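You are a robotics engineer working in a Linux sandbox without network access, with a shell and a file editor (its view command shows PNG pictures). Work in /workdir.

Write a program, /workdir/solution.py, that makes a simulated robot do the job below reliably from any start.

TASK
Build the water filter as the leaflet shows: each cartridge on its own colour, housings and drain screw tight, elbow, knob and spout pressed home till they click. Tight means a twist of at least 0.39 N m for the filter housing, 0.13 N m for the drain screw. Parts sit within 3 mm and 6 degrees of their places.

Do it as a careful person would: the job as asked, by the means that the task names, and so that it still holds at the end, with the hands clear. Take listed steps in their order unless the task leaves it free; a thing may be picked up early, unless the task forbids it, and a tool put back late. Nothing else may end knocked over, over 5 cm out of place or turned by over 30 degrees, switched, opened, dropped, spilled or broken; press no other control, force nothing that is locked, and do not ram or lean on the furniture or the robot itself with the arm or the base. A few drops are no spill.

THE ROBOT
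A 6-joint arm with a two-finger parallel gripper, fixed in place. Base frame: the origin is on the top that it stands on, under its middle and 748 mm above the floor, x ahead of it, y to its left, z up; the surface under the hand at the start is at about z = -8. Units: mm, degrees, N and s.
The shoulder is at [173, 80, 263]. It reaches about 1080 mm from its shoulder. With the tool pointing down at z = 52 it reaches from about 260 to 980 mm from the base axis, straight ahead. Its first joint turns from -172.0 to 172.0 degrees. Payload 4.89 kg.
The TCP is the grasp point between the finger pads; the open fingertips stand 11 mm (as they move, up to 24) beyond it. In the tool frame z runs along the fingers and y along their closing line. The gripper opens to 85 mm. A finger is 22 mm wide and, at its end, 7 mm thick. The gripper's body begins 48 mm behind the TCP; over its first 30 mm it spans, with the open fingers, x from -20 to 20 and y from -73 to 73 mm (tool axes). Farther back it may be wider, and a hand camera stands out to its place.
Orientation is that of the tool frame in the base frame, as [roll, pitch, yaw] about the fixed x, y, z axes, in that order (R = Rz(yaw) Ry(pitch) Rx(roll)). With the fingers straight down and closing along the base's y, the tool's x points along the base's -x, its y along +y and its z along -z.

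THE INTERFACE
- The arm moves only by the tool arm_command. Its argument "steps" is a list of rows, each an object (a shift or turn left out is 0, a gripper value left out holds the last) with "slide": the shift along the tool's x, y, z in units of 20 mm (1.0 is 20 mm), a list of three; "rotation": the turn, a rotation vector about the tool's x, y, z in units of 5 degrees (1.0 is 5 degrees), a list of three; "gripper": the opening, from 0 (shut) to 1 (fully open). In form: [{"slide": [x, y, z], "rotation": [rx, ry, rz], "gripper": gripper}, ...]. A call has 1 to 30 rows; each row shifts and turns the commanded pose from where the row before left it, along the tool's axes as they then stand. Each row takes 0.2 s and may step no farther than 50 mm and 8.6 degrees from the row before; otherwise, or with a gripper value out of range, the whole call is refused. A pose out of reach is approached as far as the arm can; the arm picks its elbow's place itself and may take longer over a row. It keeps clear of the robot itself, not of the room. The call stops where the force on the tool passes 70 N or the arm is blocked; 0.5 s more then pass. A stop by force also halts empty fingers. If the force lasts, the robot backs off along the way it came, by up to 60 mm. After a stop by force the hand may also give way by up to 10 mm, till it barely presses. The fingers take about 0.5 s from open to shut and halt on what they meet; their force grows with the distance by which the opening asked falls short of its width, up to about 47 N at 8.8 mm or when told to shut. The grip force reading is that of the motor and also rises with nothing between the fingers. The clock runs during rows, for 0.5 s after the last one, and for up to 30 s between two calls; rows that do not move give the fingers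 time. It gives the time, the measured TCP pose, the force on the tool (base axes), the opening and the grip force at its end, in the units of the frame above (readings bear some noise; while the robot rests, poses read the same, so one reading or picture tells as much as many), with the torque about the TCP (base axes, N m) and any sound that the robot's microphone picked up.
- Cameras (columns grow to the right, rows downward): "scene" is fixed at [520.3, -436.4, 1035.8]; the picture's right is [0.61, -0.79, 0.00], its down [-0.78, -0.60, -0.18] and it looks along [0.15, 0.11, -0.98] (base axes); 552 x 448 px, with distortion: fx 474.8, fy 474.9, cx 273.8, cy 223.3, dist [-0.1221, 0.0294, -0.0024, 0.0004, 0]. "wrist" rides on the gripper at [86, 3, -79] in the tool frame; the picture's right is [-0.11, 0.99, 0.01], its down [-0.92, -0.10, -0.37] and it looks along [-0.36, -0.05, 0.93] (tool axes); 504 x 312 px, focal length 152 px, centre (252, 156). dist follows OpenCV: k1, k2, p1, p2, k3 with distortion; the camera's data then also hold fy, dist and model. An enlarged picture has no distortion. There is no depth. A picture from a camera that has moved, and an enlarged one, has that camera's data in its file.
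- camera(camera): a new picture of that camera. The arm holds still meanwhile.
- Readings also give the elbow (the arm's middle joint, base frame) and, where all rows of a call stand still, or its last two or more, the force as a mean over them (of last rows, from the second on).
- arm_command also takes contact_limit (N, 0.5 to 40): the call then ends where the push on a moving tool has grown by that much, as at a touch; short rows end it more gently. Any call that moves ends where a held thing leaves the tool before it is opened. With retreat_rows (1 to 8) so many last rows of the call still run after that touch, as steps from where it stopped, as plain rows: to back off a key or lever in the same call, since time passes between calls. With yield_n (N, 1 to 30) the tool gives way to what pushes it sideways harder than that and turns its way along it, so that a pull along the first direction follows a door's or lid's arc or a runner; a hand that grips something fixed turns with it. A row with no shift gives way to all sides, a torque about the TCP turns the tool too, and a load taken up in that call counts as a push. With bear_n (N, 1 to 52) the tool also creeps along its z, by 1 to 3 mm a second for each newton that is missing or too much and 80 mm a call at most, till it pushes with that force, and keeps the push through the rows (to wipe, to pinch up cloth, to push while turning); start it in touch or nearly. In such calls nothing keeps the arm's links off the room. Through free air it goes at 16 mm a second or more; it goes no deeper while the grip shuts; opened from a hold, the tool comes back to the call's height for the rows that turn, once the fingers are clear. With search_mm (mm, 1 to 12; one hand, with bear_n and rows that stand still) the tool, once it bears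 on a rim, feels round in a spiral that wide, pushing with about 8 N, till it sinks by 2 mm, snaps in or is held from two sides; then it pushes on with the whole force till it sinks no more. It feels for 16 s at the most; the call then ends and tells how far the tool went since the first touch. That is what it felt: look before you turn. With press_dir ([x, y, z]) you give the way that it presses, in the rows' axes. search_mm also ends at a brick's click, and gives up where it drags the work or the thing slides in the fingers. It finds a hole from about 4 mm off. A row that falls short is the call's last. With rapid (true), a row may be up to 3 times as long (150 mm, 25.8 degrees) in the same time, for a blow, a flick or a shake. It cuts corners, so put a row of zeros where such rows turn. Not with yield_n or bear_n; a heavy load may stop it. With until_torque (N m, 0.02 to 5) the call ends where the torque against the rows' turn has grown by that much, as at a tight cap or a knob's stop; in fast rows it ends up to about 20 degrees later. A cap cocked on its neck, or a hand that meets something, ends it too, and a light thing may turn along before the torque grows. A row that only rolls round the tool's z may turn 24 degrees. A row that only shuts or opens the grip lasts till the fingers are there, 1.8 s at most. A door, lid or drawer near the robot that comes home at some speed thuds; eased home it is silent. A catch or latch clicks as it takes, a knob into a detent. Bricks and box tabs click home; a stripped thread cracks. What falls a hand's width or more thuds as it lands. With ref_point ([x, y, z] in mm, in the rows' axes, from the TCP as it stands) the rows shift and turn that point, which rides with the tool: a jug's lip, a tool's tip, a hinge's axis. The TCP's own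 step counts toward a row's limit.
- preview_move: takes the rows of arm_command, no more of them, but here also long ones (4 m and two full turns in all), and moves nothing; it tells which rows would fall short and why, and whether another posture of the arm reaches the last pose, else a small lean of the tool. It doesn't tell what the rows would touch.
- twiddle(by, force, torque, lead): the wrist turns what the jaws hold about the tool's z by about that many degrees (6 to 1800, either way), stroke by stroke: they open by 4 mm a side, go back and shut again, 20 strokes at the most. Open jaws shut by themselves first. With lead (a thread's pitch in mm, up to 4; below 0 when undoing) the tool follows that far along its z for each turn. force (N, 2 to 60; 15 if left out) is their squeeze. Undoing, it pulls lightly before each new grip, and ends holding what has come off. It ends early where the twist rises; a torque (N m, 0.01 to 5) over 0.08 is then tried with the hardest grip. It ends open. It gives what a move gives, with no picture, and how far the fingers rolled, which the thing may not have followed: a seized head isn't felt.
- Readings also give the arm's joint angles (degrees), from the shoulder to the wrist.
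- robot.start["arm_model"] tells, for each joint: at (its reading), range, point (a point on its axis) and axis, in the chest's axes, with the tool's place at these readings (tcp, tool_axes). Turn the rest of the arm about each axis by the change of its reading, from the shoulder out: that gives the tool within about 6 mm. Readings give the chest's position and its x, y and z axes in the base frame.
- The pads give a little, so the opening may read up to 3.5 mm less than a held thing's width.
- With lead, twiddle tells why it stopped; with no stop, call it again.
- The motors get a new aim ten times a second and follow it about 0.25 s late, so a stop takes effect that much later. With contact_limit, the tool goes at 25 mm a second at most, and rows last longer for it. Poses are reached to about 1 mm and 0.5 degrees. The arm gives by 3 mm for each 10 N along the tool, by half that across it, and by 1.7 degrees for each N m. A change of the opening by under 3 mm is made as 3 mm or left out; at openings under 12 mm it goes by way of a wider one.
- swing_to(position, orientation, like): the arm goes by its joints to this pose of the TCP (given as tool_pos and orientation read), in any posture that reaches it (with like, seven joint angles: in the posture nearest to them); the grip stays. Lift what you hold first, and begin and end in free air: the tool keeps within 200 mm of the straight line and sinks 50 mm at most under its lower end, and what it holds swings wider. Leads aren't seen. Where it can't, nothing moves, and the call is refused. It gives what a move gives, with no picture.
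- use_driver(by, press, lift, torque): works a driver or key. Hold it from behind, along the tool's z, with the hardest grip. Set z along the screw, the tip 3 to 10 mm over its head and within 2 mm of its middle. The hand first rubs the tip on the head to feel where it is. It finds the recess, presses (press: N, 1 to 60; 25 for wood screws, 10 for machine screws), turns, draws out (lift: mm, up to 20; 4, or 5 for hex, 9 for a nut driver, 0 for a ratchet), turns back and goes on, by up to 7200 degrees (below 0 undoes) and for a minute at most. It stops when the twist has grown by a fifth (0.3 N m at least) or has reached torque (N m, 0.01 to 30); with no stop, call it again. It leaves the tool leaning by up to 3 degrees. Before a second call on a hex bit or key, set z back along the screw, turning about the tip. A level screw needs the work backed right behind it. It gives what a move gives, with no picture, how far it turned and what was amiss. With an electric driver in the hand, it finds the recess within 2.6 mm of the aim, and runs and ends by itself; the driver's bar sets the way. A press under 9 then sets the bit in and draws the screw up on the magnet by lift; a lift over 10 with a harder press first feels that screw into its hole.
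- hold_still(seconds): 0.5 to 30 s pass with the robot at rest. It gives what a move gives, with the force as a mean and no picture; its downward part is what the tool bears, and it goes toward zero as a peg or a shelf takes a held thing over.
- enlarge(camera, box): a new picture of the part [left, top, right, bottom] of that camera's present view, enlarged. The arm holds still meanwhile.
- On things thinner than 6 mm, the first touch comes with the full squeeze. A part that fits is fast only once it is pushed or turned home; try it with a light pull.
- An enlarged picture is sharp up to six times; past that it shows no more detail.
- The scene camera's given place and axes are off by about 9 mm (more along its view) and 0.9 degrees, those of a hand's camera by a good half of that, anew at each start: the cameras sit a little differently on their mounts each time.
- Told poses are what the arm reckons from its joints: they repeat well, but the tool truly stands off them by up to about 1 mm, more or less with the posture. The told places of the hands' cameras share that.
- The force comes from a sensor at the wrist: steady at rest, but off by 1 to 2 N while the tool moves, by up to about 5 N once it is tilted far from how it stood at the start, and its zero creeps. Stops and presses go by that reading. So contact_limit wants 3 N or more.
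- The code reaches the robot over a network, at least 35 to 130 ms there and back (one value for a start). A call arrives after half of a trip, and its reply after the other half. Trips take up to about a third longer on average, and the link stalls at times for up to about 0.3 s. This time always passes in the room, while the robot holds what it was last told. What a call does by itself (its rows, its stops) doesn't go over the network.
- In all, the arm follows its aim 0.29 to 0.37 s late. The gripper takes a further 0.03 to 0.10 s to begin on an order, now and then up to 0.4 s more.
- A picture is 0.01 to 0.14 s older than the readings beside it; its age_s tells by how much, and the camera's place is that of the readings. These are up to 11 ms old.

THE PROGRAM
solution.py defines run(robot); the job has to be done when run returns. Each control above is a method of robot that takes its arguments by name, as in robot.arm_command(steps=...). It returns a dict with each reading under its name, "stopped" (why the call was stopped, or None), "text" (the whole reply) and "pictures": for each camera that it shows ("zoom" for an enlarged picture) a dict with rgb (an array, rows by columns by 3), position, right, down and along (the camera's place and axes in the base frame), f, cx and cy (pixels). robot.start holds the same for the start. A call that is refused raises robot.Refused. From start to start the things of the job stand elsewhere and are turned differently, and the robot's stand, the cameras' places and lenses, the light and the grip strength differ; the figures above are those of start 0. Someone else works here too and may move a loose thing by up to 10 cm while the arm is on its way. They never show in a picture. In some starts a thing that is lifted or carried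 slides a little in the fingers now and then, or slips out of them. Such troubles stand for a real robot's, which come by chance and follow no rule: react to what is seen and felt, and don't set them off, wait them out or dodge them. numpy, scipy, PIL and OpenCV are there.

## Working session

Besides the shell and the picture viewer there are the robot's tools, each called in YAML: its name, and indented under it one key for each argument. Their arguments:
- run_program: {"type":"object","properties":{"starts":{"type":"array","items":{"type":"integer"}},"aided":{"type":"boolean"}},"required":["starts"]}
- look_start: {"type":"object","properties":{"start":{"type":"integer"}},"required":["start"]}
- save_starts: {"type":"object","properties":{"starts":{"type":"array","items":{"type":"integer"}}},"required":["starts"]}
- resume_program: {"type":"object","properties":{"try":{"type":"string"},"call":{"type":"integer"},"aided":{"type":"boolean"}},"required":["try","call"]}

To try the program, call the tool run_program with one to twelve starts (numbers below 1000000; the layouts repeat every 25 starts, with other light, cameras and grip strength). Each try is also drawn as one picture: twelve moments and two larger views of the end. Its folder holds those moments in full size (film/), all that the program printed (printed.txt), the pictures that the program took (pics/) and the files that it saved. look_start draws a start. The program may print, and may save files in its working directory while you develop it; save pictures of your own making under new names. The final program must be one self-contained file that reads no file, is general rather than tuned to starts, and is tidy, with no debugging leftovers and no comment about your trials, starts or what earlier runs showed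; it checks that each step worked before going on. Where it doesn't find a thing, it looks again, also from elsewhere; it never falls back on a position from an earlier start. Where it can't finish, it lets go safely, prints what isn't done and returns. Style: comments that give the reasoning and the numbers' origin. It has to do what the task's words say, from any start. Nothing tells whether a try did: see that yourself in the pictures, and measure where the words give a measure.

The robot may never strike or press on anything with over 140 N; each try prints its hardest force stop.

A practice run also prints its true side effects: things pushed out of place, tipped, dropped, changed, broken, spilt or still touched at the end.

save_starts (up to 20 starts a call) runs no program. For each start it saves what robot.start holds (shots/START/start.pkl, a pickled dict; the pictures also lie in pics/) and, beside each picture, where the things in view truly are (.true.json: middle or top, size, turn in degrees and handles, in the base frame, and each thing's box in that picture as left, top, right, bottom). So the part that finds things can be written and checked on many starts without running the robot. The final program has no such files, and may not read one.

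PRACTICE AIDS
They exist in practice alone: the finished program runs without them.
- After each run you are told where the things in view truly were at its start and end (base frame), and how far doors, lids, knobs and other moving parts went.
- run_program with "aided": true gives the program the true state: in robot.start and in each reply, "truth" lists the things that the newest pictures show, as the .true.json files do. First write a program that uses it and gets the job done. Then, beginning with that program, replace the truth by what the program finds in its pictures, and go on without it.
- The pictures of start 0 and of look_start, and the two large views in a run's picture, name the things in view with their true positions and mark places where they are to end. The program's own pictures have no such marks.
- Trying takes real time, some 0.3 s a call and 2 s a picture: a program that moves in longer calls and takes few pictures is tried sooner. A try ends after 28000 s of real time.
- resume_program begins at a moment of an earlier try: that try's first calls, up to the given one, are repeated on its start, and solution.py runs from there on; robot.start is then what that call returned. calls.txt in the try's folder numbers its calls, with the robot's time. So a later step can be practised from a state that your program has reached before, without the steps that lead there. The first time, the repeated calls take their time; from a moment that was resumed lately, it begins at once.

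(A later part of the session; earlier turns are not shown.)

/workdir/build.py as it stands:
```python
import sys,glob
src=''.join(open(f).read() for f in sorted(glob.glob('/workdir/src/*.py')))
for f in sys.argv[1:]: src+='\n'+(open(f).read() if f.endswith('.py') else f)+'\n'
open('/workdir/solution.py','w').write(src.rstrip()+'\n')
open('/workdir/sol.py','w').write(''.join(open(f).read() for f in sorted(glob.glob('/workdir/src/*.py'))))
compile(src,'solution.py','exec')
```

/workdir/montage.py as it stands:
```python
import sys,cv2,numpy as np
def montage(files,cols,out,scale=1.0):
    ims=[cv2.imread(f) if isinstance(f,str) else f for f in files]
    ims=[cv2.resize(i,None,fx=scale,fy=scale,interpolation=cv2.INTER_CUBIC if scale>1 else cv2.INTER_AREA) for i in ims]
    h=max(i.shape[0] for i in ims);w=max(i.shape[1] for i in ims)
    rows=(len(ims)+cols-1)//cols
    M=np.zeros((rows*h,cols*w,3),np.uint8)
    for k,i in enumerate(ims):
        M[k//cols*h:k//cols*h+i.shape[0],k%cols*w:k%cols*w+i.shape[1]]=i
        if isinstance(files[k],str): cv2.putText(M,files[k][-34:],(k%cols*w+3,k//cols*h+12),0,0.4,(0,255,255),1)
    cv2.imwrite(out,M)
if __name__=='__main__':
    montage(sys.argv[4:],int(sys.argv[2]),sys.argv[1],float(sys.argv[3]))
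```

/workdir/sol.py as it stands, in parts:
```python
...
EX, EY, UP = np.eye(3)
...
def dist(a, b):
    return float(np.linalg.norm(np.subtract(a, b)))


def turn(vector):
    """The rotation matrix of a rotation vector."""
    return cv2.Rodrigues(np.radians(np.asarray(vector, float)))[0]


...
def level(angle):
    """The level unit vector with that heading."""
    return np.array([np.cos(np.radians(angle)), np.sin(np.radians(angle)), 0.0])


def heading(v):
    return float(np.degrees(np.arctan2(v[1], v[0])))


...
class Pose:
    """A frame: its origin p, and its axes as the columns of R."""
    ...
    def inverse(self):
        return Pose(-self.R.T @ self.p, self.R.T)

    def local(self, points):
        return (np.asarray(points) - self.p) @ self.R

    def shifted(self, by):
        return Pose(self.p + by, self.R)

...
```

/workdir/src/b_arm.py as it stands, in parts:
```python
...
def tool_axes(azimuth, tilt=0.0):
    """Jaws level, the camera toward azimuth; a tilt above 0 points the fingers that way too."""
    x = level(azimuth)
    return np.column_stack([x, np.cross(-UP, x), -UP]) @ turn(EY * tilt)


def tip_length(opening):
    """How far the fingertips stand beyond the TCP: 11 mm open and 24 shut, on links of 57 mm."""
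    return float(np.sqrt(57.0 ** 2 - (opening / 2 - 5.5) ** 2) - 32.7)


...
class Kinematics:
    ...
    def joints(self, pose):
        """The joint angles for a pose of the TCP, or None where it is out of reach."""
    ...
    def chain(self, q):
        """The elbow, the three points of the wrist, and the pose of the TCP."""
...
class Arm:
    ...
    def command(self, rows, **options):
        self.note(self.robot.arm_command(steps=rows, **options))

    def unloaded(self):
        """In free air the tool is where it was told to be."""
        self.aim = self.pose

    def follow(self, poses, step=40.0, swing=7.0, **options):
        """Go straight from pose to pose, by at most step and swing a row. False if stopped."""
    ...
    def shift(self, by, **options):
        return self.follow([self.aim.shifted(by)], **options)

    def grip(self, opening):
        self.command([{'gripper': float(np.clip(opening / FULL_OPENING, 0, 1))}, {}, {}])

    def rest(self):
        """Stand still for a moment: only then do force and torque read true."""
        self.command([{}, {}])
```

```bash
cd /workdir && cat > exp/lib1.py <<'E'
import pickle
np.set_printoptions(precision=1,suppress=True,linewidth=200)
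class X(Arm):
    def __init__(s,robot):
        if 'arm_model' not in robot.start:
            robot.start.update(robot.arm_command(steps=[{}])); robot.start['arm_model']={'range': [[-170.0, 170.0], [-95.0, 112.0], [0.0, 0.0], [2.0, 164.0], [-66.0, 273.0], [-170.0, 170.0], [-175.0, 175.0]], 'point': [[60.0, 0.0, 0.0], [172.5, 79.9, 0.0], [172.5, 79.9, 0.0], [106.4, -53.2, 419.2], [304.8, -332.6, 228.9], [408.4, -259.0, 228.9], [466.3, -340.5, 128.9]], 'axis': [[0.0, 0.0, 1.0], [0.8152, 0.5791, 0.0], [0.0, 0.0, 0.0], [0.8152, 0.5791, 0.0], [-0.8152, -0.5791, 0.0], [-0.5791, 0.8152, 0.0001], [0.0002, 0.0002, -1.0]], 'tcp': [466.3, -340.5, -13.2]}
        super().__init__(robot); s.shots=[]
        w=robot.camera(camera='wrist')['pictures']['wrist']; s.f=w['f']
        s.lens=s.pose.inverse()@Pose(w['position'],np.column_stack([w['right'],w['down'],w['along']]))
    def note(s,r): super().note(r); s.last=r
    def say(s,tag):
        ex={k:v for k,v in s.last.items() if k not in ('stopped','text','time','tool_pos','orientation','contact_force','wrist_torque','grip_width','grasp_force','joint angles','elbow',"joints allow a turn about the tool's z of",'chest position','chest axes','truth','pictures','mean force')}
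        print(tag,s.pose.p,'az %.1f'%heading(np.cross(s.pose.y,-UP)),'F',s.force,'T',s.torque.tolist(),'w',s.opening,s.squeeze,(s.stopped or '')[:150],ex or '')
    def true(s,name):
        t=s.robot.camera(camera='scene').get('truth',[])
        print('   true',[(BASE.local(x['centre']).round(0).tolist(),x['yaw'],x['tilt'],x['foot_top_z']) for x in t if name in x['name']])
    def go(s,pose,z=230):
        s.unloaded(); K=s.kinematics
        def up(p):
            o=p.shifted(UP*max(0,z-p.p[2]))
            while K.joints(o) is None and o.p[2]>p.p[2]: o=o.shifted(-UP*5)
            return o
        a,b=up(s.pose),up(pose); qa,qb=K.joints(a),K.joints(pose if K.joints(b) is None else b)
        if qa is None: qa=s.q
        n=int(np.abs(qa-qb).max()/6)+2
        s.follow([a]+[K.chain(q)[1] for q in np.linspace(qa,qb,n)[1:]]+[pose])
        if s.stopped or dist(s.pose.p,pose.p)>2: s.say('GO FAILED')
    def zoom(s,P,z,tag=''):
        c=(s.pose@s.lens).local(P); w,h=252/z,156/z
        u=np.clip(252+s.f*c[0]/c[2],w,504-w); v=np.clip(156+s.f*c[1]/c[2],h,312-h)
        p=s.robot.enlarge(camera='wrist',box=[float(u-w),float(v-h),float(u+w),float(v+h)])['pictures']['zoom']
        s.shots.append(dict(p,tag=tag,p=s.pose.p,R=s.pose.R,w=s.opening)); pickle.dump(s.shots,open('shots.pkl','wb'))
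    def szoom(s,P,z):
        if not hasattr(s,'sc'): s.sc=s.robot.camera(camera='scene')['pictures']['scene']
        w=s.sc; c=np.column_stack([w['right'],w['down'],w['along']]).T@(np.asarray(P,float)-w['position'])
        x,y=c[:2]/c[2]; r2=x*x+y*y; d=w.get('dist',[0,0]); k=1+d[0]*r2+d[1]*r2*r2
        H,W=w['rgb'].shape[:2]
        u=w['cx']+w['f']*x*k; v=w['cy']+w['f']*y*k; a,b=W/2/z,H/2/z
        u=np.clip(u,a,W-a); v=np.clip(v,b,H-b)
        s.robot.enlarge(camera='scene',box=[float(u-a),float(v-b),float(u+a),float(v+b)])
def at(P,R,w,depth):
    "tool pose with point P `depth` behind the tips at opening w"
    return Pose(np.asarray(P,float)-R[:,2]*(tip_length(w)-depth),R)
BASE=Pose([731.42,-354.14,-8],turn(UP*-42.96)); SC=1.18
def boss(i,z): return BASE@(np.array([(i-1)*76,23.73,0])*SC)+UP*(z+8)
def port(i,z): return BASE@(np.array([(-100,-38,38,100)[i],-39.69,0])*SC)+UP*(z+8)
E
cat > exp/e5.py <<'E'
def run(robot):
    a=X(robot)
    for i,(P,w) in enumerate((([530.3,-346.5,3],59.5),([577.6,-431.4,3],58),([634.3,-505.5,3],55))):
        R=tool_axes(123); a.grip(72); a.go(at(P,R,60,0),130); a.grip(w); a.say('ring'); a.shift(UP*30); a.zoom(a.pose@[0,0,17],2.5)
        a.go(at(boss(i,45),tool_axes(137),60,0),90); a.zoom(a.pose@[0,0,17],2.5)
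        a.shift(-UP*25,step=3,contact_limit=5); a.say('down'); a.grip(72); a.shift(UP*60); a.zoom(boss(i,30),3); a.true('ring')
    for i,P in enumerate(([856.5,-678.6,92],[900.9,-620.6,92],[945.5,-562.6,92])):
        R=tool_axes(150,-48); a.grip(40); g=at(P,R,14,13); print(a.kinematics.joints(g)); a.go(g); a.zoom(P,2.5); a.grip(0); a.say('tube'); a.shift(UP*40,step=5); a.say('lift')
        a.go(at(boss(i,36+96+8),tool_axes(190,-48),14,13),260); a.zoom(boss(i,60),1.5)
        a.shift(-UP*28,step=3,contact_limit=5); a.say('down')
        a.command([{}]*5,bear_n=15,search_mm=4,press_dir=(a.pose.R.T@-UP).tolist()); a.say('search')
        a.grip(40); a.say('open'); a.unloaded(); a.shift(UP*50); a.true('tube')
    for i,P in enumerate(([528.6,-31.1,88],[465.7,-232.1,88],[671,-160,88])):
        R=tool_axes(150); a.grip(65); a.go(at(P,R,42,25)); a.grip(0); a.say('cart'); a.shift(UP*40); a.rest(); a.say('lift'); a.zoom(a.pose@[0,0,40],2)
        a.go(at(boss(i,136+96+10),tool_axes(137),42,25),260); a.zoom(boss(i,140),3)
        a.shift(-UP*112,step=5,contact_limit=5); a.say('down')
        a.command([{}]*5,bear_n=15,search_mm=4); a.say('search')
        a.grip(65); a.unloaded(); a.shift(UP*50); a.true('cartr')
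    a.szoom(boss(1,50),3)
E
python3 build.py exp/lib1.py exp/e5.py
cat > last.sh <<'E'
#!/bin/bash
# montage of the zooms of the newest run
d=$(ls -d /workdir/runs/* | tail -1); echo $d; python3 /workdir/montage.py /workdir/tmp/m1.png ${1:-4} ${2:-0.8} $d/pics/*zoom*.png; [ -n "$3" ] && cut -c1-400 $d/printed.txt | head -$3
exit 0
E
chmod +x last.sh
```

```text
(no output)
```

run_program:
  starts: [0]
  aided: true

```text
start 0: the program ran to its end; ended at 264 s after 114 calls; force stops 0; side effects: none; picture: runs/008_start0/film.png
truly, at the start (base frame, mm): filter base middle [732.0, -354.0, 17.0], turned -43.0 degrees; seal ring middle [530.0, -347.0, 7.0], turned 141.0 degrees; core tube middle [856.0, -679.0, 52.0], turned -34.0 degrees; sediment cartridge middle [529.0, -32.0, 40.0], turned -97.0 degrees; seal ring middle [577.0, -432.0, 7.0], turned 115.0 degrees; core tube middle [900.0, -621.0, 52.0], turned 95.0 degrees; carbon cartridge middle [466.0, -232.0, 40.0], turned 50.0 degrees; seal ring middle [634.0, -506.0, 7.0], turned 124.0 degrees; core tube middle [945.0, -563.0, 52.0], turned -8.0 degrees; resin cartridge middle [671.0, -160.0, 40.0], turned -80.0 degrees; filter housing middle [594.0, -202.0, 22.0], turned -141.0 degrees; filter housing middle [360.0, -251.0, 21.0], turned -91.0 degrees; filter housing middle [807.0, -218.0, 22.0], turned 110.0 degrees; inlet elbow middle [666.0, -592.0, 0.0], turned 105.0 degrees; drain screw middle [491.0, -467.0, 5.0], turned -41.0 degrees; flow knob middle [593.0, -673.0, 7.0], turned 101.0 degrees
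truly, at the end (base frame, mm): filter base middle [730.0, -356.0, 17.0], turned -43.0 degrees; seal ring middle [530.0, -346.0, 7.0], turned 141.0 degrees; core tube middle [683.0, -275.0, 79.0], turned 11.0 degrees; sediment cartridge middle [684.0, -275.0, 84.0], turned -108.0 degrees; seal ring middle [577.0, -432.0, 7.0], turned 115.0 degrees; core tube middle [748.0, -336.0, 79.0], turned 135.0 degrees; carbon cartridge middle [749.0, -336.0, 84.0], turned 40.0 degrees; seal ring middle [634.0, -506.0, 7.0], turned 124.0 degrees; core tube middle [813.0, -397.0, 79.0], turned 28.0 degrees; resin cartridge middle [814.0, -397.0, 84.0], turned -92.0 degrees; filter housing middle [594.0, -202.0, 22.0], turned -141.0 degrees; filter housing middle [360.0, -251.0, 21.0], turned -91.0 degrees; filter housing middle [807.0, -218.0, 22.0], turned 110.0 degrees; inlet elbow middle [666.0, -592.0, 0.0], turned 105.0 degrees; drain screw middle [491.0, -467.0, 5.0], turned -41.0 degrees; flow knob middle [593.0, -673.0, 7.0], turned 101.0 degrees
. ] az 137.2 F [0.3 0.2 1.8] T [0.04, 0.06, 0.0] w 42.8 46.6 stopped in row 5: it sank and bears again, or is held from two sides; the commanded pose is now the measured one {'the tool went since the first touch': [-6.5, -3.0, -2.8], 'stopped in row 5': 'it sank and bears again, or is held from two sides; the commanded pose is now the measured one'}
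   true [([-89.0, 26.0, 92.0], -108.0, 0, [36.0, 132.0]), ([-277.0, -91.0, 48.0], 50.0, 0, [-8.0, 88.0]), ([-177.0, 101.0, 48.0], -80.0, 0, [-8.0, 88.0])]
cart [ 464.9 -231.8   85.5] az 150.0 F [ 0.2 -0.1  0.8] T [-0.01, 0.02, 0.0] w 43.2 46.5  
lift [ 465.2 -232.6  125.1] az 150.0 F [ 0.4  0.8 -0.9] T [-0.11, 0.06, -0.02] w 43.2 46.3  
down [ 750.2 -334.7  134.4] az 136.8 F [-3.  -1.1  1.8] T [-0.23, 0.19, -0.01] w 43.2 46.0 stopped in row 23: the force on the tool changed by as much as was asked; the commanded pose now lies on the row's line, as far along as the tool got {'stopped in row 23': "the force on the tool changed by as much as was asked; the commanded pose now lies on the row's line, as far along as the tool got"}
search [ 745.7 -331.   130.3] az 138.6 F [-3.2 -2.8  7.4] T [-0.31, 0.42, -0.08] w 43.2 46.5  {'the tool went since the first touch': [-3.8, 3.7, -3.8]}
   true [([-89.0, 26.0, 92.0], -108.0, 0, [36.0, 132.0]), ([1.0, 25.0, 92.0], 40.0, 0, [36.0, 132.0]), ([-177.0, 101.0, 48.0], -80.0, 0, [-8.0, 88.0])]
cart [ 670.4 -159.7   86.4] az 150.1 F [0.  0.9 0.5] T [-0.12, 0.0, 0.0] w 43.2 46.5  
lift [ 671.  -160.6  126.1] az 150.1 F [-0.3  0.3 -1.1] T [-0.05, -0.06, 0.0] w 43.2 46.5  
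down [ 814.2 -395.2  134.2] az 136.9 F [-1.4 -0.3  1.2] T [-0.11, 0.09, -0.02] w 43.2 46.8 stopped in row 23: the force on the tool changed by as much as was asked; the commanded pose now lies on the row's line, as far along as the tool got {'stopped in row 23': "the force on the tool changed by as much as was asked; the commanded pose now lies on the row's line, as far along as the tool got"}
search [ 808.4 -395.9  131.1] az 137.8 F [0.4 0.9 1.4] T [-0.03, 0.05, -0.03] w 43.2 46.8 stopped in row 5: it sank and bears again, or is held from two sides; the commanded pose is now the measured one {'the tool went since the first touch': [-6.1, -0.6, -3.5], 'stopped in row 5': 'it sank and bears again, or is held from two sides; the commanded pose is now the measured one'}
   true [([-89.0, 26.0, 92.0], -108.0, 0, [36.0, 132.0]), ([1.0, 25.0, 92.0], 40.0, 0, [36.0, 132.0]), ([90.0, 25.0, 92.0], -92.0, 0, [36.0, 132.0])]
```

```bash
cd /workdir && ./last.sh 4 0.8 24
```

```text
/workdir/runs/008_start0
ring [ 530.8 -346.4   21.5] az 123.1 F [ 0.  -0.1  0.2] T [0.01, -0.01, 0.01] w 59.6 0.3  
down [ 685.2 -273.1   42.5] az 136.9 F [0.  0.1 0.7] T [0.0, -0.01, 0.01] w 59.2 0.1 stopped in row 9: the force on the tool changed by as much as was asked; the commanded pose now lies on the row's line, as far along as the tool got {'stopped in row 9': "the force on the tool changed by as much as was asked; the commanded pose now lies on the row's line, as far along as the tool got"}
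   true [([-153.0, -131.0, 15.0], 141.0, 0, [4.0, 10.0]), ([-60.0, -162.0, 15.0], 115.0, 0, [4.0, 10.0]), ([32.0, -178.0, 15.0], 124.0, 0, [4.0, 10.0])]
ring [ 577.2 -431.9   21.5] az 122.8 F [-0.6 -0.2  1. ] T [0.04, -0.09, 0.0] w 58.4 0.7  
down [ 750.9 -332.8   42.6] az 137.1 F [-0.3 -0.2  1.3] T [0.05, -0.01, 0.02] w 58.4 0.0 stopped in row 9: the force on the tool changed by as much as was asked; the commanded pose now lies on the row's line, as far along as the tool got {'stopped in row 9': "the force on the tool changed by as much as was asked; the commanded pose now lies on the row's line, as far along as the tool got"}
   true [([-153.0, -131.0, 15.0], 141.0, 0, [4.0, 10.0]), ([-60.0, -162.0, 15.0], 115.0, 0, [4.0, 10.0]), ([32.0, -178.0, 15.0], 124.0, 0, [4.0, 10.0])]
ring [ 634.3 -506.3   21.4] az 123.2 F [-0.1  0.3  0.2] T [-0.04, -0.02, 0.0] w 55.6 0.2  
down [ 816.4 -394.7   43.1] az 137.1 F [-0.4 -0.2  1.5] T [-0.01, -0.05, 0.0] w 55.2 0.4 stopped in row 9: the force on the tool changed by as much as was asked; the commanded pose now lies on the row's line, as far along as the tool got {'stopped in row 9': "the force on the tool changed by as much as was asked; the commanded pose now lies on the row's line, as far along as the tool got"}
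   true [([-153.0, -131.0, 15.0], 141.0, 0, [4.0, 10.0]), ([-60.0, -162.0, 15.0], 115.0, 0, [4.0, 10.0]), ([32.0, -178.0, 15.0], 124.0, 0, [4.0, 10.0])]
[-51.6  80.   32.1 158.   74.1 -14.9]
tube [ 848.2 -674.7   99.6] az 150.0 F [0.1 1.  1.2] T [-0.05, 0.09, -0.06] w 14.4 46.4  
lift [ 848.  -674.4  139.3] az 149.9 F [-0.2  0.8  0.1] T [-0.07, -0.01, -0.04] w 14.4 46.6  
down [ 676.7 -274.4  136.4] az -170.0 F [ 1.1 -0.8 -0.7] T [0.07, 0.12, 0.08] w 14.4 46.8 stopped in row 6: the force on the tool changed by as much as was asked; the commanded pose now lies on the row's line, as far along as the tool got {'stopped in row 6': "the force on the tool changed by as much as was asked; the commanded pose now lies on the row's line, as far along as the tool got"}
search [ 677.1 -275.1  126.5] az -168.9 F [ 3.1 -1.8  8.4] T [-0.12, -0.32, 0.01] w 14.0 46.4  {'the tool went since the first touch': [0.4, -0.7, -0.3]}
open [ 677.  -275.   126.5] az -169.0 F [ 0.6  0.  -0.3] T [0.05, 0.03, 0.04] w 40.0 0.0  
   true [([-89.0, 26.0, 87.0], 11.0, 0, [23.0, 135.0]), ([305.0, -80.0, 60.0], 95.0, 0, [-4.0, 108.0]), ([299.0, -7.0, 60.0], -8.0, 0, [-4.0, 108.0])]
[-46.8  79.5  33.3 159.6  77.6 -11.4]
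tube [ 892.8 -617.2   99.6] az 149.7 F [-0.6  1.1  1.5] T [-0.05, 0.01, -0.02] w 14.4 46.5  
lift [ 893.1 -617.1  139.2] az 149.7 F [0.1 1.  0.5] T [-0.07, 0.06, -0.09] w 14.4 46.9  
down [ 741.9 -335.7  126.8] az -169.8 F [ 1.4 -0.2  0.6] T [0.06, 0.05, 0.07] w 14.4 46.4 stopped in row 10: the force on the tool changed by as much as was asked; the commanded pose now lies on the row's line, as far along as the tool got {'stopped in row 10': "the force on the tool changed by as much as was asked; the commanded pose now lies on the row's line, as far along as the tool got"}
search [ 741.6 -334.   126.8] az -167.5 F [ 7.4 -2.2  7.3] T [-0.09, -0.68, 0.07] w 14.4 46.3  {'the tool went since the first touch': [0.0, 1.7, -0.2]}
open [ 741.4 -334.1  126.8] az -167.5 F [ 1.3  0.2 -1.2] T [0.05, 0.0, 0.02] w 40.0 0.1  
   true [([-89.0, 26.0, 87.0], 11.0, 0, [23.0, 135.0]), ([-0.0, 26.0, 87.0], 136.0, 0, [23.0, 135.0]), ([299.0, -7.0, 60.0], -8.0, 0, [-4.0, 108.0])]
[-41.9  80.4  31.5 159.3  81.2  -8. ]
```

View /workdir/tmp/m1.png

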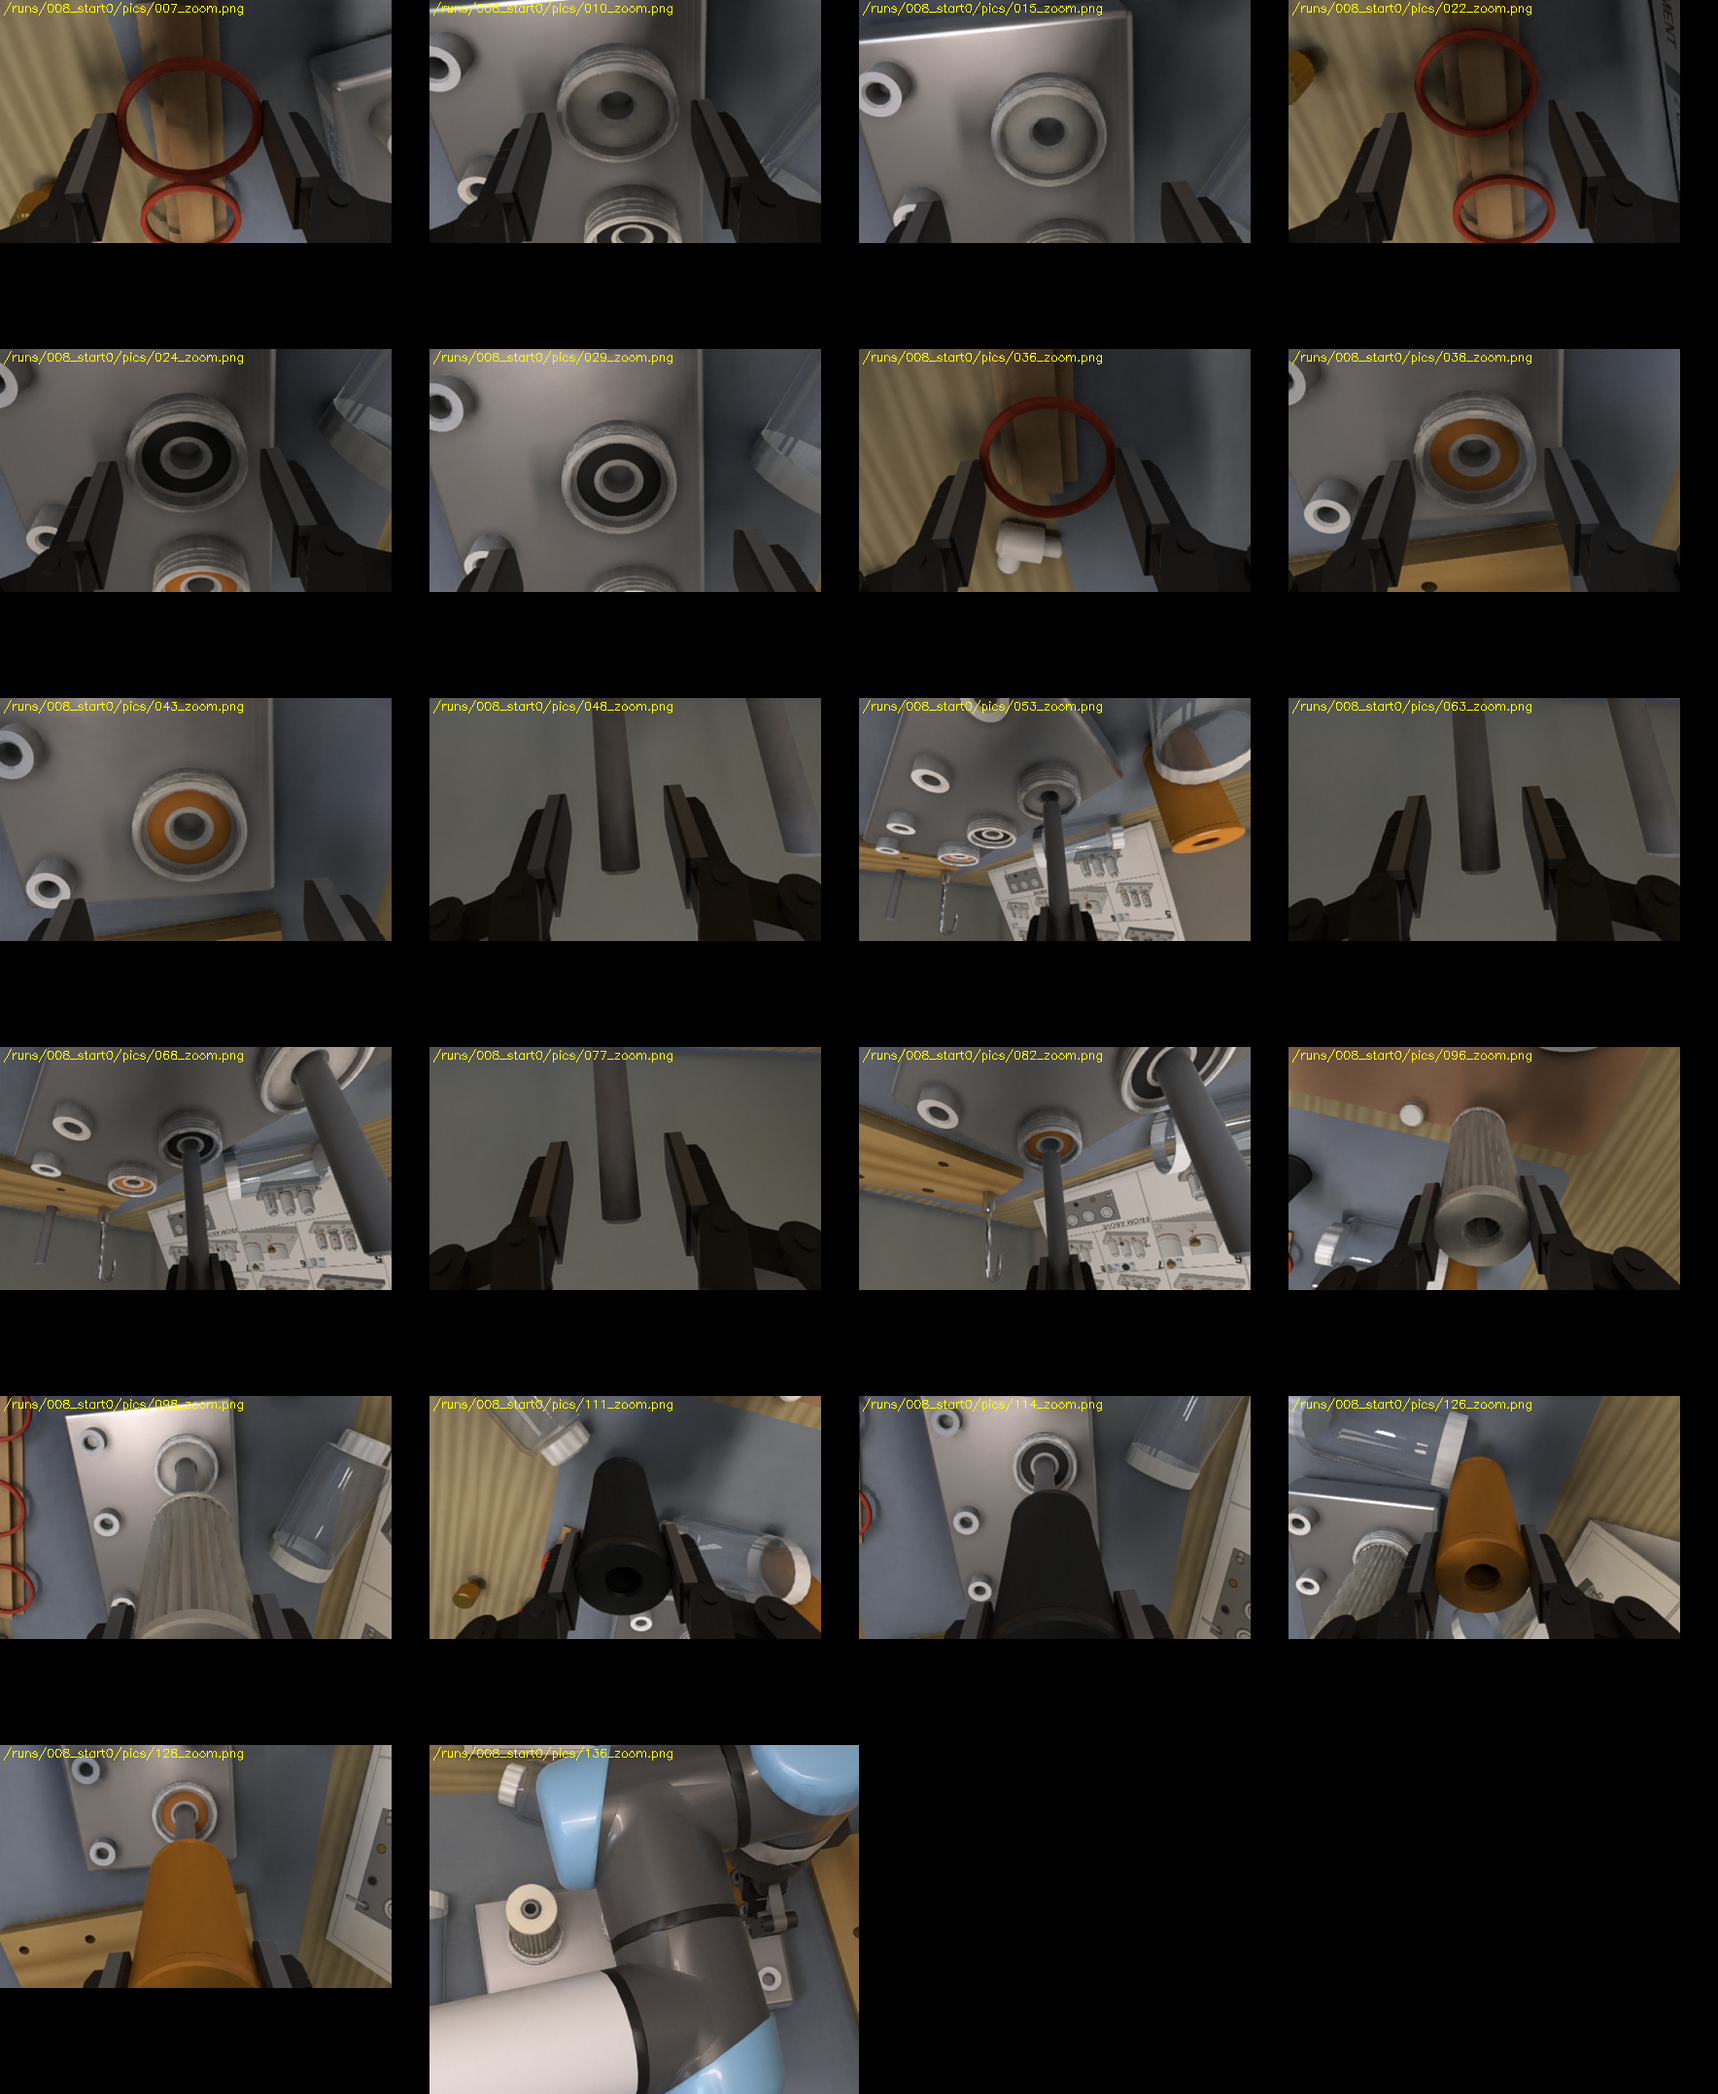

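```bash
cd /workdir && sed -i "s/if k not in ('stopped',/if not k.startswith('stopped') and k not in ('stopped',/; s/(s.stopped or '')\[:150\]/(s.stopped or '').replace('the force on the tool changed by as much as was asked','TOUCH').split('; the commanded')[0][:150]/" exp/lib1.py && cat > exp/e6.py <<'E'
def run(robot):
    a=X(robot)
    for i,(P,d,w) in enumerate((([530.3,-346.5,9.6],2.5,0),([577.6,-431.4,9.6],4,0),([634.3,-505.5,9.6],4,4))):
        R=tool_axes(123); y=R[:,1]; a.grip(18); g=at(np.array(P)+y*28,R,5,d); a.go(g.shifted(UP*15),130); a.follow([g],step=5); a.say('at'); a.grip(w); a.rest(); a.say('ring'); a.shift(UP*30,step=10); a.zoom(a.pose@[0,-28,22],2.5)
        R=tool_axes(137); y=R[:,1]
        a.go(at(boss(i,42+5.3+6)+y*28,R,5,d),90); a.zoom(a.pose@[0,-28,22],2.5)
        a.shift(-UP*15,step=2,contact_limit=4); a.say('down'); a.zoom(a.pose@[0,-28,22],2.5); a.grip(14); a.shift(UP*40); a.zoom(boss(i,30),3); a.true('ring')
E
python3 build.py exp/lib1.py exp/e6.py
```

```text
(no output)
```

run_program:
  starts: [0]
  aided: true

```text
start 0: the program ran to its end; ended at 54 s after 46 calls; force stops 0; side effects: none; picture: runs/009_start0/film.png
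truly, at the start (base frame, mm): filter base middle [732.0, -354.0, 17.0], turned -43.0 degrees; seal ring middle [530.0, -347.0, 7.0], turned 141.0 degrees; core tube middle [856.0, -679.0, 52.0], turned -34.0 degrees; sediment cartridge middle [529.0, -32.0, 40.0], turned -97.0 degrees; seal ring middle [577.0, -432.0, 7.0], turned 115.0 degrees; core tube middle [900.0, -621.0, 52.0], turned 95.0 degrees; carbon cartridge middle [466.0, -232.0, 40.0], turned 50.0 degrees; seal ring middle [634.0, -506.0, 7.0], turned 124.0 degrees; core tube middle [945.0, -563.0, 52.0], turned -8.0 degrees; resin cartridge middle [671.0, -160.0, 40.0], turned -80.0 degrees; filter housing middle [594.0, -202.0, 22.0], turned -141.0 degrees; filter housing middle [360.0, -251.0, 21.0], turned -91.0 degrees; filter housing middle [807.0, -218.0, 22.0], turned 110.0 degrees; inlet elbow middle [666.0, -592.0, 0.0], turned 105.0 degrees; drain screw middle [491.0, -467.0, 5.0], turned -41.0 degrees; flow knob middle [593.0, -673.0, 7.0], turned 101.0 degrees
truly, at the end (base frame, mm): filter base middle [732.0, -354.0, 17.0], turned -43.0 degrees; seal ring middle [530.0, -349.0, 7.0], turned 145.0 degrees; core tube middle [856.0, -679.0, 52.0], turned -34.0 degrees; sediment cartridge middle [529.0, -32.0, 40.0], turned -97.0 degrees; seal ring middle [749.0, -335.0, 26.0], turned 129.0 degrees; core tube middle [900.0, -621.0, 52.0], turned 95.0 degrees; seal ring middle [816.0, -395.0, 36.0], turned 137.0 degrees; core tube middle [945.0, -563.0, 52.0], turned -8.0 degrees; resin cartridge middle [671.0, -160.0, 40.0], turned -80.0 degrees; filter housing middle [594.0, -202.0, 22.0], turned -141.0 degrees; filter housing middle [360.0, -251.0, 21.0], turned -91.0 degrees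; filter housing middle [807.0, -218.0, 22.0], turned 110.0 degrees; inlet elbow middle [666.0, -592.0, 0.0], turned 105.0 degrees; drain screw middle [491.0, -467.0, 5.0], turned -41.0 degrees; flow knob middle [593.0, -673.0, 7.0], turned 101.0 degrees; filter spout middle [984.0, -475.0, 72.0], turned 98.0 degrees
at [ 554.5 -331.2   31.1] az 122.9 F [-0.1 -0.1 -0.1] T [0.01, -0.01, 0.0] w 18.4 0.0  
ring [ 554.5 -331.1   31. ] az 122.9 F [-0.2 -0.2  0. ] T [0.04, -0.03, 0.01] w 0.0 33.9  
down [ 703.5 -252.1   65.9] az 137.0 F [0.9 0.  1. ] T [-0.03, 0.06, 0.0] w 0.0 34.4 stopped in row 8: TOUCH 
   true [([-151.0, -134.0, 15.0], 145.0, 0, [4.0, 10.0]), ([-60.0, -162.0, 15.0], 115.0, 0, [4.0, 10.0]), ([32.0, -178.0, 15.0], 124.0, 0, [4.0, 10.0])]
at [ 601.3 -416.5   29.3] az 123.3 F [-0.2  0.3  0.6] T [-0.05, -0.03, 0.01] w 18.0 0.1  
ring [ 601.4 -416.6   29.3] az 123.3 F [-0.1  0.5  0.6] T [-0.07, -0.02, 0.0] w 6.0 45.6  
down [ 770.7 -314.1   66.4] az 136.7 F [ 0.  -0.1  0.5] T [-0.02, -0.03, 0.02] w 6.0 45.5 stopped in row 7: TOUCH 
   true [([-151.0, -134.0, 15.0], 145.0, 0, [4.0, 10.0]), ([-0.0, 27.0, 44.0], 127.0, 12, [24.0, 47.0]), ([32.0, -178.0, 15.0], 124.0, 0, [4.0, 10.0])]
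at [ 657.6 -490.8   31. ] az 123.2 F [-0.3  0.1  0.5] T [-0.02, -0.05, 0.0] w 18.0 0.1  
ring [ 657.6 -490.8   30.9] az 123.2 F [-0.4  0.   0.5] T [0.0, -0.07, 0.0] w 5.6 7.9  
down [ 836.2 -374.3   66.1] az 136.8 F [0.4 0.4 1.1] T [-0.07, 0.04, 0.0] w 5.6 8.1 stopped in row 7: TOUCH 
   true [([-151.0, -134.0, 15.0], 145.0, 0, [4.0, 10.0]), ([-0.0, 26.0, 34.0], 129.0, 0, [23.0, 28.0]), ([90.0, 28.0, 44.0], 137.0, 16, [22.0, 50.0])]
```

```bash
cd /workdir && ./last.sh 4 0.8
```

```text
/workdir/runs/009_start0
```

View /workdir/tmp/m1.png

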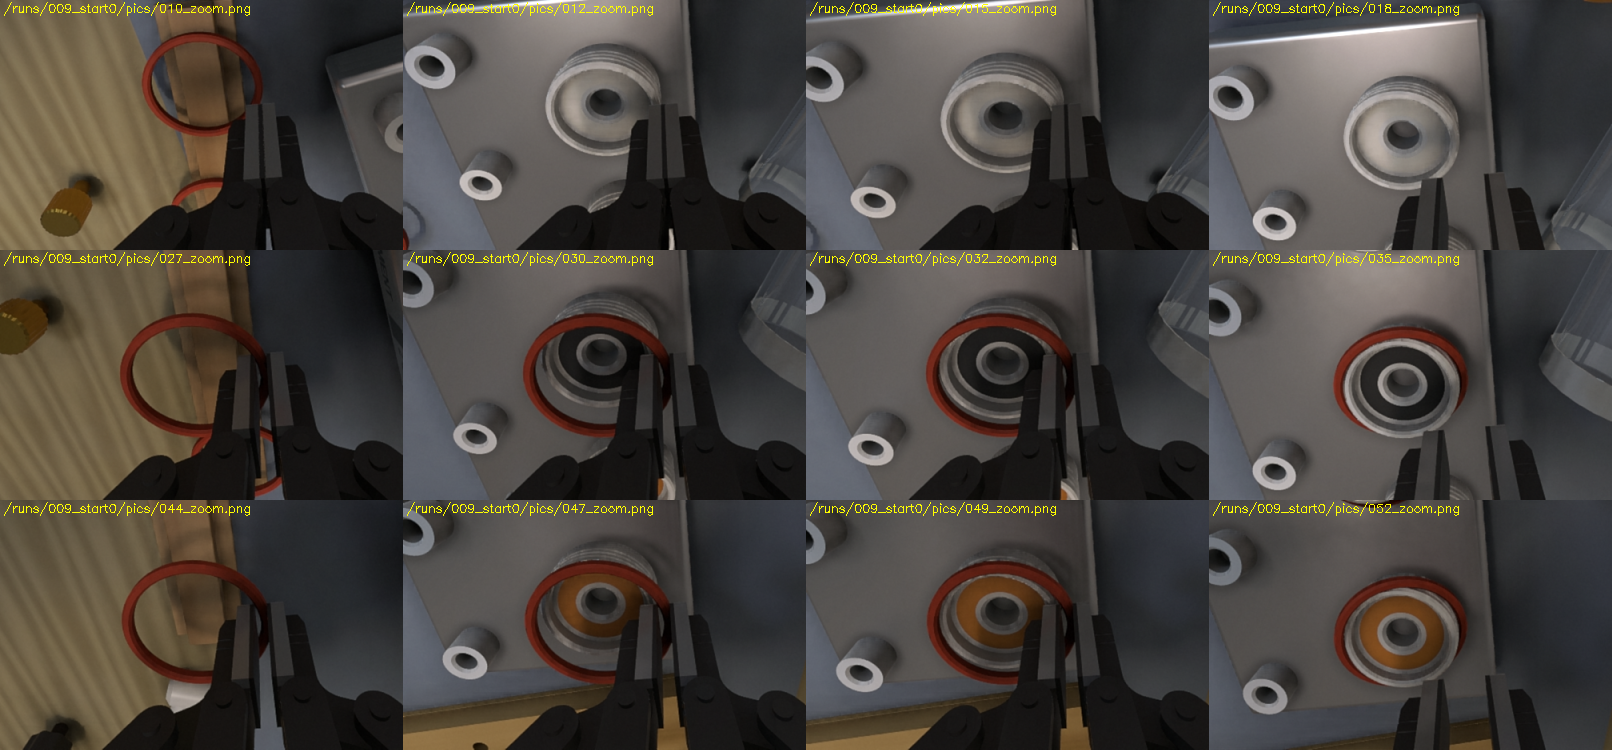

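```bash
cd /workdir && cat > exp/e7.py <<'E'
def run(robot):
    a=X(robot)
    for i,(P,d,w) in enumerate((([530.3,-346.5,9.6],4.5,0),([577.6,-431.4,9.6],5.5,0),([634.3,-505.5,9.6],7,0))):
        R=tool_axes(123); y=R[:,1]; a.grip(18); g=at(np.array(P)+y*28,R,5,d); a.go(g.shifted(UP*15),130); a.follow([g],step=5); a.grip(w); a.shift(UP*30,step=10)
        R=tool_axes(137); y=R[:,1]
        a.go(at(boss(i,42+6)+y*28,R,5,0),90)
        a.shift(-UP*15,step=2,contact_limit=4); a.grip(14); a.shift(UP*20); a.grip(55); a.true('ring')
        a.follow([at(boss(i,52),R,55,0)]); a.shift(-UP*30,step=3,contact_limit=6); a.say('tamp'); a.shift(UP*40); a.zoom(boss(i,30),3); a.true('ring')
    for i,P in enumerate(([856.5,-678.6,92],[900.9,-620.6,92],[945.5,-562.6,92])):
        R=tool_axes(150,-48); a.grip(40); g=at(P,R,14,13); a.go(g); a.grip(0); a.shift(UP*40,step=5)
        a.go(at(boss(i,36+96+8),tool_axes(190,-48),14,13),260)
        a.shift(-UP*28,step=3,contact_limit=10); a.say('down')
        if a.pose.p[2]>129: a.command([{}]*5,bear_n=15,search_mm=4,press_dir=(a.pose.R.T@-UP).tolist()); a.say('search')
        a.grip(40); a.unloaded(); a.shift(UP*50)
    for i,P in enumerate(([528.6,-31.1,88],[465.7,-232.1,88],[671,-160,88])):
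        R=tool_axes(150); a.grip(65); a.go(at(P,R,42,25)); a.grip(0); a.shift(UP*40)
        a.go(at(boss(i,136+96+10),tool_axes(137),42,25),260)
        a.shift(-UP*112,step=5,contact_limit=6); a.say('down')
        a.grip(65); a.unloaded(); a.shift(UP*50)
    a.true('cartr'); a.true('base')
    for i,(C,h) in enumerate((([645.1,-160.7,21.5],-141.4),([294.7,-249,21.5],-1.3),(np.array([807,-218,21.5])-65*level(110),110))):
        tilt=(45,45,30)[i]
        part=Pose(C,turn(UP*h)@turn(EY*90)); g=at(part@[0,0,85],tool_axes(h+180,tilt),60,14); print(a.kinematics.joints(g))
        a.grip(80); a.go(g); a.grip(0); a.say('grip'); hold=a.pose.inverse()@part; a.shift(UP*120,step=20); a.rest(); a.say('lift'); a.zoom(a.pose@(hold@[0,0,50]),1.5)
        S=part@[0,0,65]; S[2]=-8
        if i==2: S=np.array([594,-202,-8.])
        a.go(at(S+UP*(85+10),tool_axes(190,tilt-90),60,14),250); a.zoom(a.pose@(hold@[0,0,50]),1.5)
        a.shift(-UP*20,step=2,contact_limit=4); a.say('stand'); a.grip(85); a.shift(-a.pose.z*70,step=20); a.true('housing')
        a.go(at(S+UP*130,tool_axes(137),39,13)); a.grip(0); a.say('nut'); a.shift(UP*30,step=10)
        a.go(at(boss(i,140+130+10),tool_axes(290),39,13),290); a.zoom(boss(i,140),2)
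        a.shift(-UP*130,step=5,contact_limit=6); a.say('down')
        if i==0:
            for k in range(3): a.note(robot.twiddle(by=900,force=30,torque=0.6,lead=3)); a.say('twiddle'); print(a.last['text'].split('\n')[-1]); a.true('housing')
        else:
            for k in range(4):
                a.command([{'rotation':[0,0,2]}]*27,bear_n=8,until_torque=0.55); a.say('turn'); a.true('housing')
                if a.stopped: break
                a.grip(55); a.command([{'rotation':[0,0,-4.5]}]*12); a.grip(0); a.say('regrip')
            a.grip(60)
        a.shift(UP*50); a.true('base')
    a.go(Pose([500,-200,300],tool_axes(180,-35))); a.zoom(boss(1,70),2.5)
E
python3 build.py exp/lib1.py exp/e7.py
```

```text
(no output)
```

run_program:
  starts: [0]
  aided: true

```text
start 0: the program ran to its end; ended at 535 s after 214 calls; force stops 2, the hardest at 135 N; side effects: none; picture: runs/010_start0/film.png
truly, at the start (base frame, mm): filter base middle [732.0, -354.0, 17.0], turned -43.0 degrees; seal ring middle [530.0, -347.0, 7.0], turned 141.0 degrees; core tube middle [856.0, -679.0, 52.0], turned -34.0 degrees; sediment cartridge middle [529.0, -32.0, 40.0], turned -97.0 degrees; seal ring middle [577.0, -432.0, 7.0], turned 115.0 degrees; core tube middle [900.0, -621.0, 52.0], turned 95.0 degrees; carbon cartridge middle [466.0, -232.0, 40.0], turned 50.0 degrees; seal ring middle [634.0, -506.0, 7.0], turned 124.0 degrees; core tube middle [945.0, -563.0, 52.0], turned -8.0 degrees; resin cartridge middle [671.0, -160.0, 40.0], turned -80.0 degrees; filter housing middle [594.0, -202.0, 22.0], turned -141.0 degrees; filter housing middle [360.0, -251.0, 21.0], turned -91.0 degrees; filter housing middle [807.0, -218.0, 22.0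], turned 110.0 degrees; inlet elbow middle [666.0, -592.0, 0.0], turned 105.0 degrees; drain screw middle [491.0, -467.0, 5.0], turned -41.0 degrees; flow knob middle [593.0, -673.0, 7.0], turned 101.0 degrees
truly, at the end (base frame, mm): filter base middle [601.0, -283.0, 17.0], turned -51.0 degrees; seal ring middle [566.0, -197.0, 26.0], turned 148.0 degrees; sediment cartridge middle [567.0, -197.0, 84.0], turned -115.0 degrees; seal ring middle [622.0, -266.0, 26.0], turned 124.0 degrees; carbon cartridge middle [622.0, -266.0, 84.0], turned 30.0 degrees; seal ring middle [678.0, -336.0, 26.0], turned 129.0 degrees; core tube middle [678.0, -336.0, 79.0], turned 24.0 degrees; resin cartridge middle [678.0, -335.0, 84.0], turned -101.0 degrees; filter housing middle [567.0, -196.0, 93.0], turned 77.0 degrees; filter housing middle [622.0, -266.0, 93.0], turned 77.0 degrees; filter housing middle [686.0, 185.0, 22.0], turned -99.0 degrees; inlet elbow middle [666.0, -592.0, 0.0], turned 105.0 degrees; drain screw middle [491.0, -467.0, 5.0], turned -41.0 degrees; flow knob middle [593.0, -673.0, 7.0], turned 101.0 degrees; filter spout middle [986.0, -475.0, 72.0], turned 98.0 degrees; hub cap middle [491.0, -79.0, -1.0], turned 119.0 degrees
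.2 43.9 stopped in row 1: TOUCH {'stops so far': '1, the hardest at 135 N'}
   true [([-232.0, -16.0, 101.0], 81.0, 0, [28.0, 158.0]), ([-143.0, -23.0, 101.0], 81.0, 0, [28.0, 158.0]), ([-352.0, 291.0, 30.0], 81.0, 90, [-13.0, 57.0])]
GO FAILED [ 592.  -205.2  147.8] az 136.5 F [-13.6  -1.3  40.9] T [-1.19, 1.45, -0.13] w 86.8 5.7  {'stops so far': '1, the hardest at 135 N'}
nut [ 592.3 -209.7  153. ] az 136.5 F [-2.1 -8.7 10. ] T [-0.67, 0.14, 0.25] w 60.4 6.3 stopped in row 1: the force on the tool passed its limit at 84 N (the readings are from after the stop) {'stops so far': '2, the hardest at 135 N'}
down [ 816.6 -395.4  159.5] az -70.2 F [0.1 0.3 0.9] T [-0.06, 0.0, 0.01] w 57.6 0.1  {'stops so far': '2, the hardest at 135 N'}
turn [ 816.1 -395.3   95.3] az 19.9 F [0.  0.3 1.1] T [-0.05, -0.02, 0.02] w 57.6 0.0  {'stops so far': '2, the hardest at 135 N'}
   true [([-228.0, 4.0, 101.0], 77.0, 0, [28.0, 158.0]), ([-140.0, -10.0, 101.0], 77.0, 0, [28.0, 158.0]), ([-401.0, 364.0, 30.0], -99.0, 90, [-18.0, 62.0])]
regrip [ 816.5 -395.    95. ] az -70.1 F [0.  0.3 0.6] T [-0.05, -0.01, -0.01] w 0.0 35.4  {'stops so far': '2, the hardest at 135 N'}
turn [ 816.3 -394.9   33.8] az 19.9 F [0.7 0.2 0.6] T [-0.04, 0.07, 0.02] w 0.0 35.5  {'stops so far': '2, the hardest at 135 N'}
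   true [([-228.0, 4.0, 101.0], 77.0, 0, [28.0, 158.0]), ([-140.0, -10.0, 101.0], 77.0, 0, [28.0, 158.0]), ([-401.0, 364.0, 30.0], -99.0, 90, [-18.0, 62.0])]
regrip [ 816.4 -395.1   33.7] az -70.0 F [0.1 1.1 1. ] T [-0.17, 0.0, 0.0] w 0.0 34.8  {'stops so far': '2, the hardest at 135 N'}
turn [ 816.6 -395.9   15.8] az 20.0 F [ 0.7 -1.1  6.9] T [-0.11, 0.02, 0.07] w 0.0 34.1  {'stops so far': '2, the hardest at 135 N'}
   true [([-228.0, 4.0, 101.0], 77.0, 0, [28.0, 158.0]), ([-140.0, -10.0, 101.0], 77.0, 0, [28.0, 158.0]), ([-401.0, 364.0, 30.0], -99.0, 90, [-18.0, 62.0])]
regrip [ 816.6 -394.8   15.6] az -70.1 F [-1.2  2.2  7.3] T [-0.14, 0.05, -0.02] w 0.0 33.2  {'stops so far': '2, the hardest at 135 N'}
turn [ 816.3 -396.    15.6] az 20.0 F [-0.2 -0.5  8.9] T [-0.21, -0.01, 0.1] w 0.0 33.2  {'stops so far': '2, the hardest at 135 N'}
   true [([-228.0, 4.0, 101.0], 77.0, 0, [28.0, 158.0]), ([-140.0, -10.0, 101.0], 77.0, 0, [28.0, 158.0]), ([-401.0, 364.0, 30.0], -99.0, 90, [-18.0, 62.0])]
regrip [ 816.5 -395.4   15.8] az -70.1 F [-0.2 -0.7  7.4] T [-0.01, -0.01, 0.0] w 0.0 37.7  {'stops so far': '2, the hardest at 135 N'}
   true [([-144.0, -37.0, 25.0], -51.0, 0, [-8.0, 42.0])]
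```

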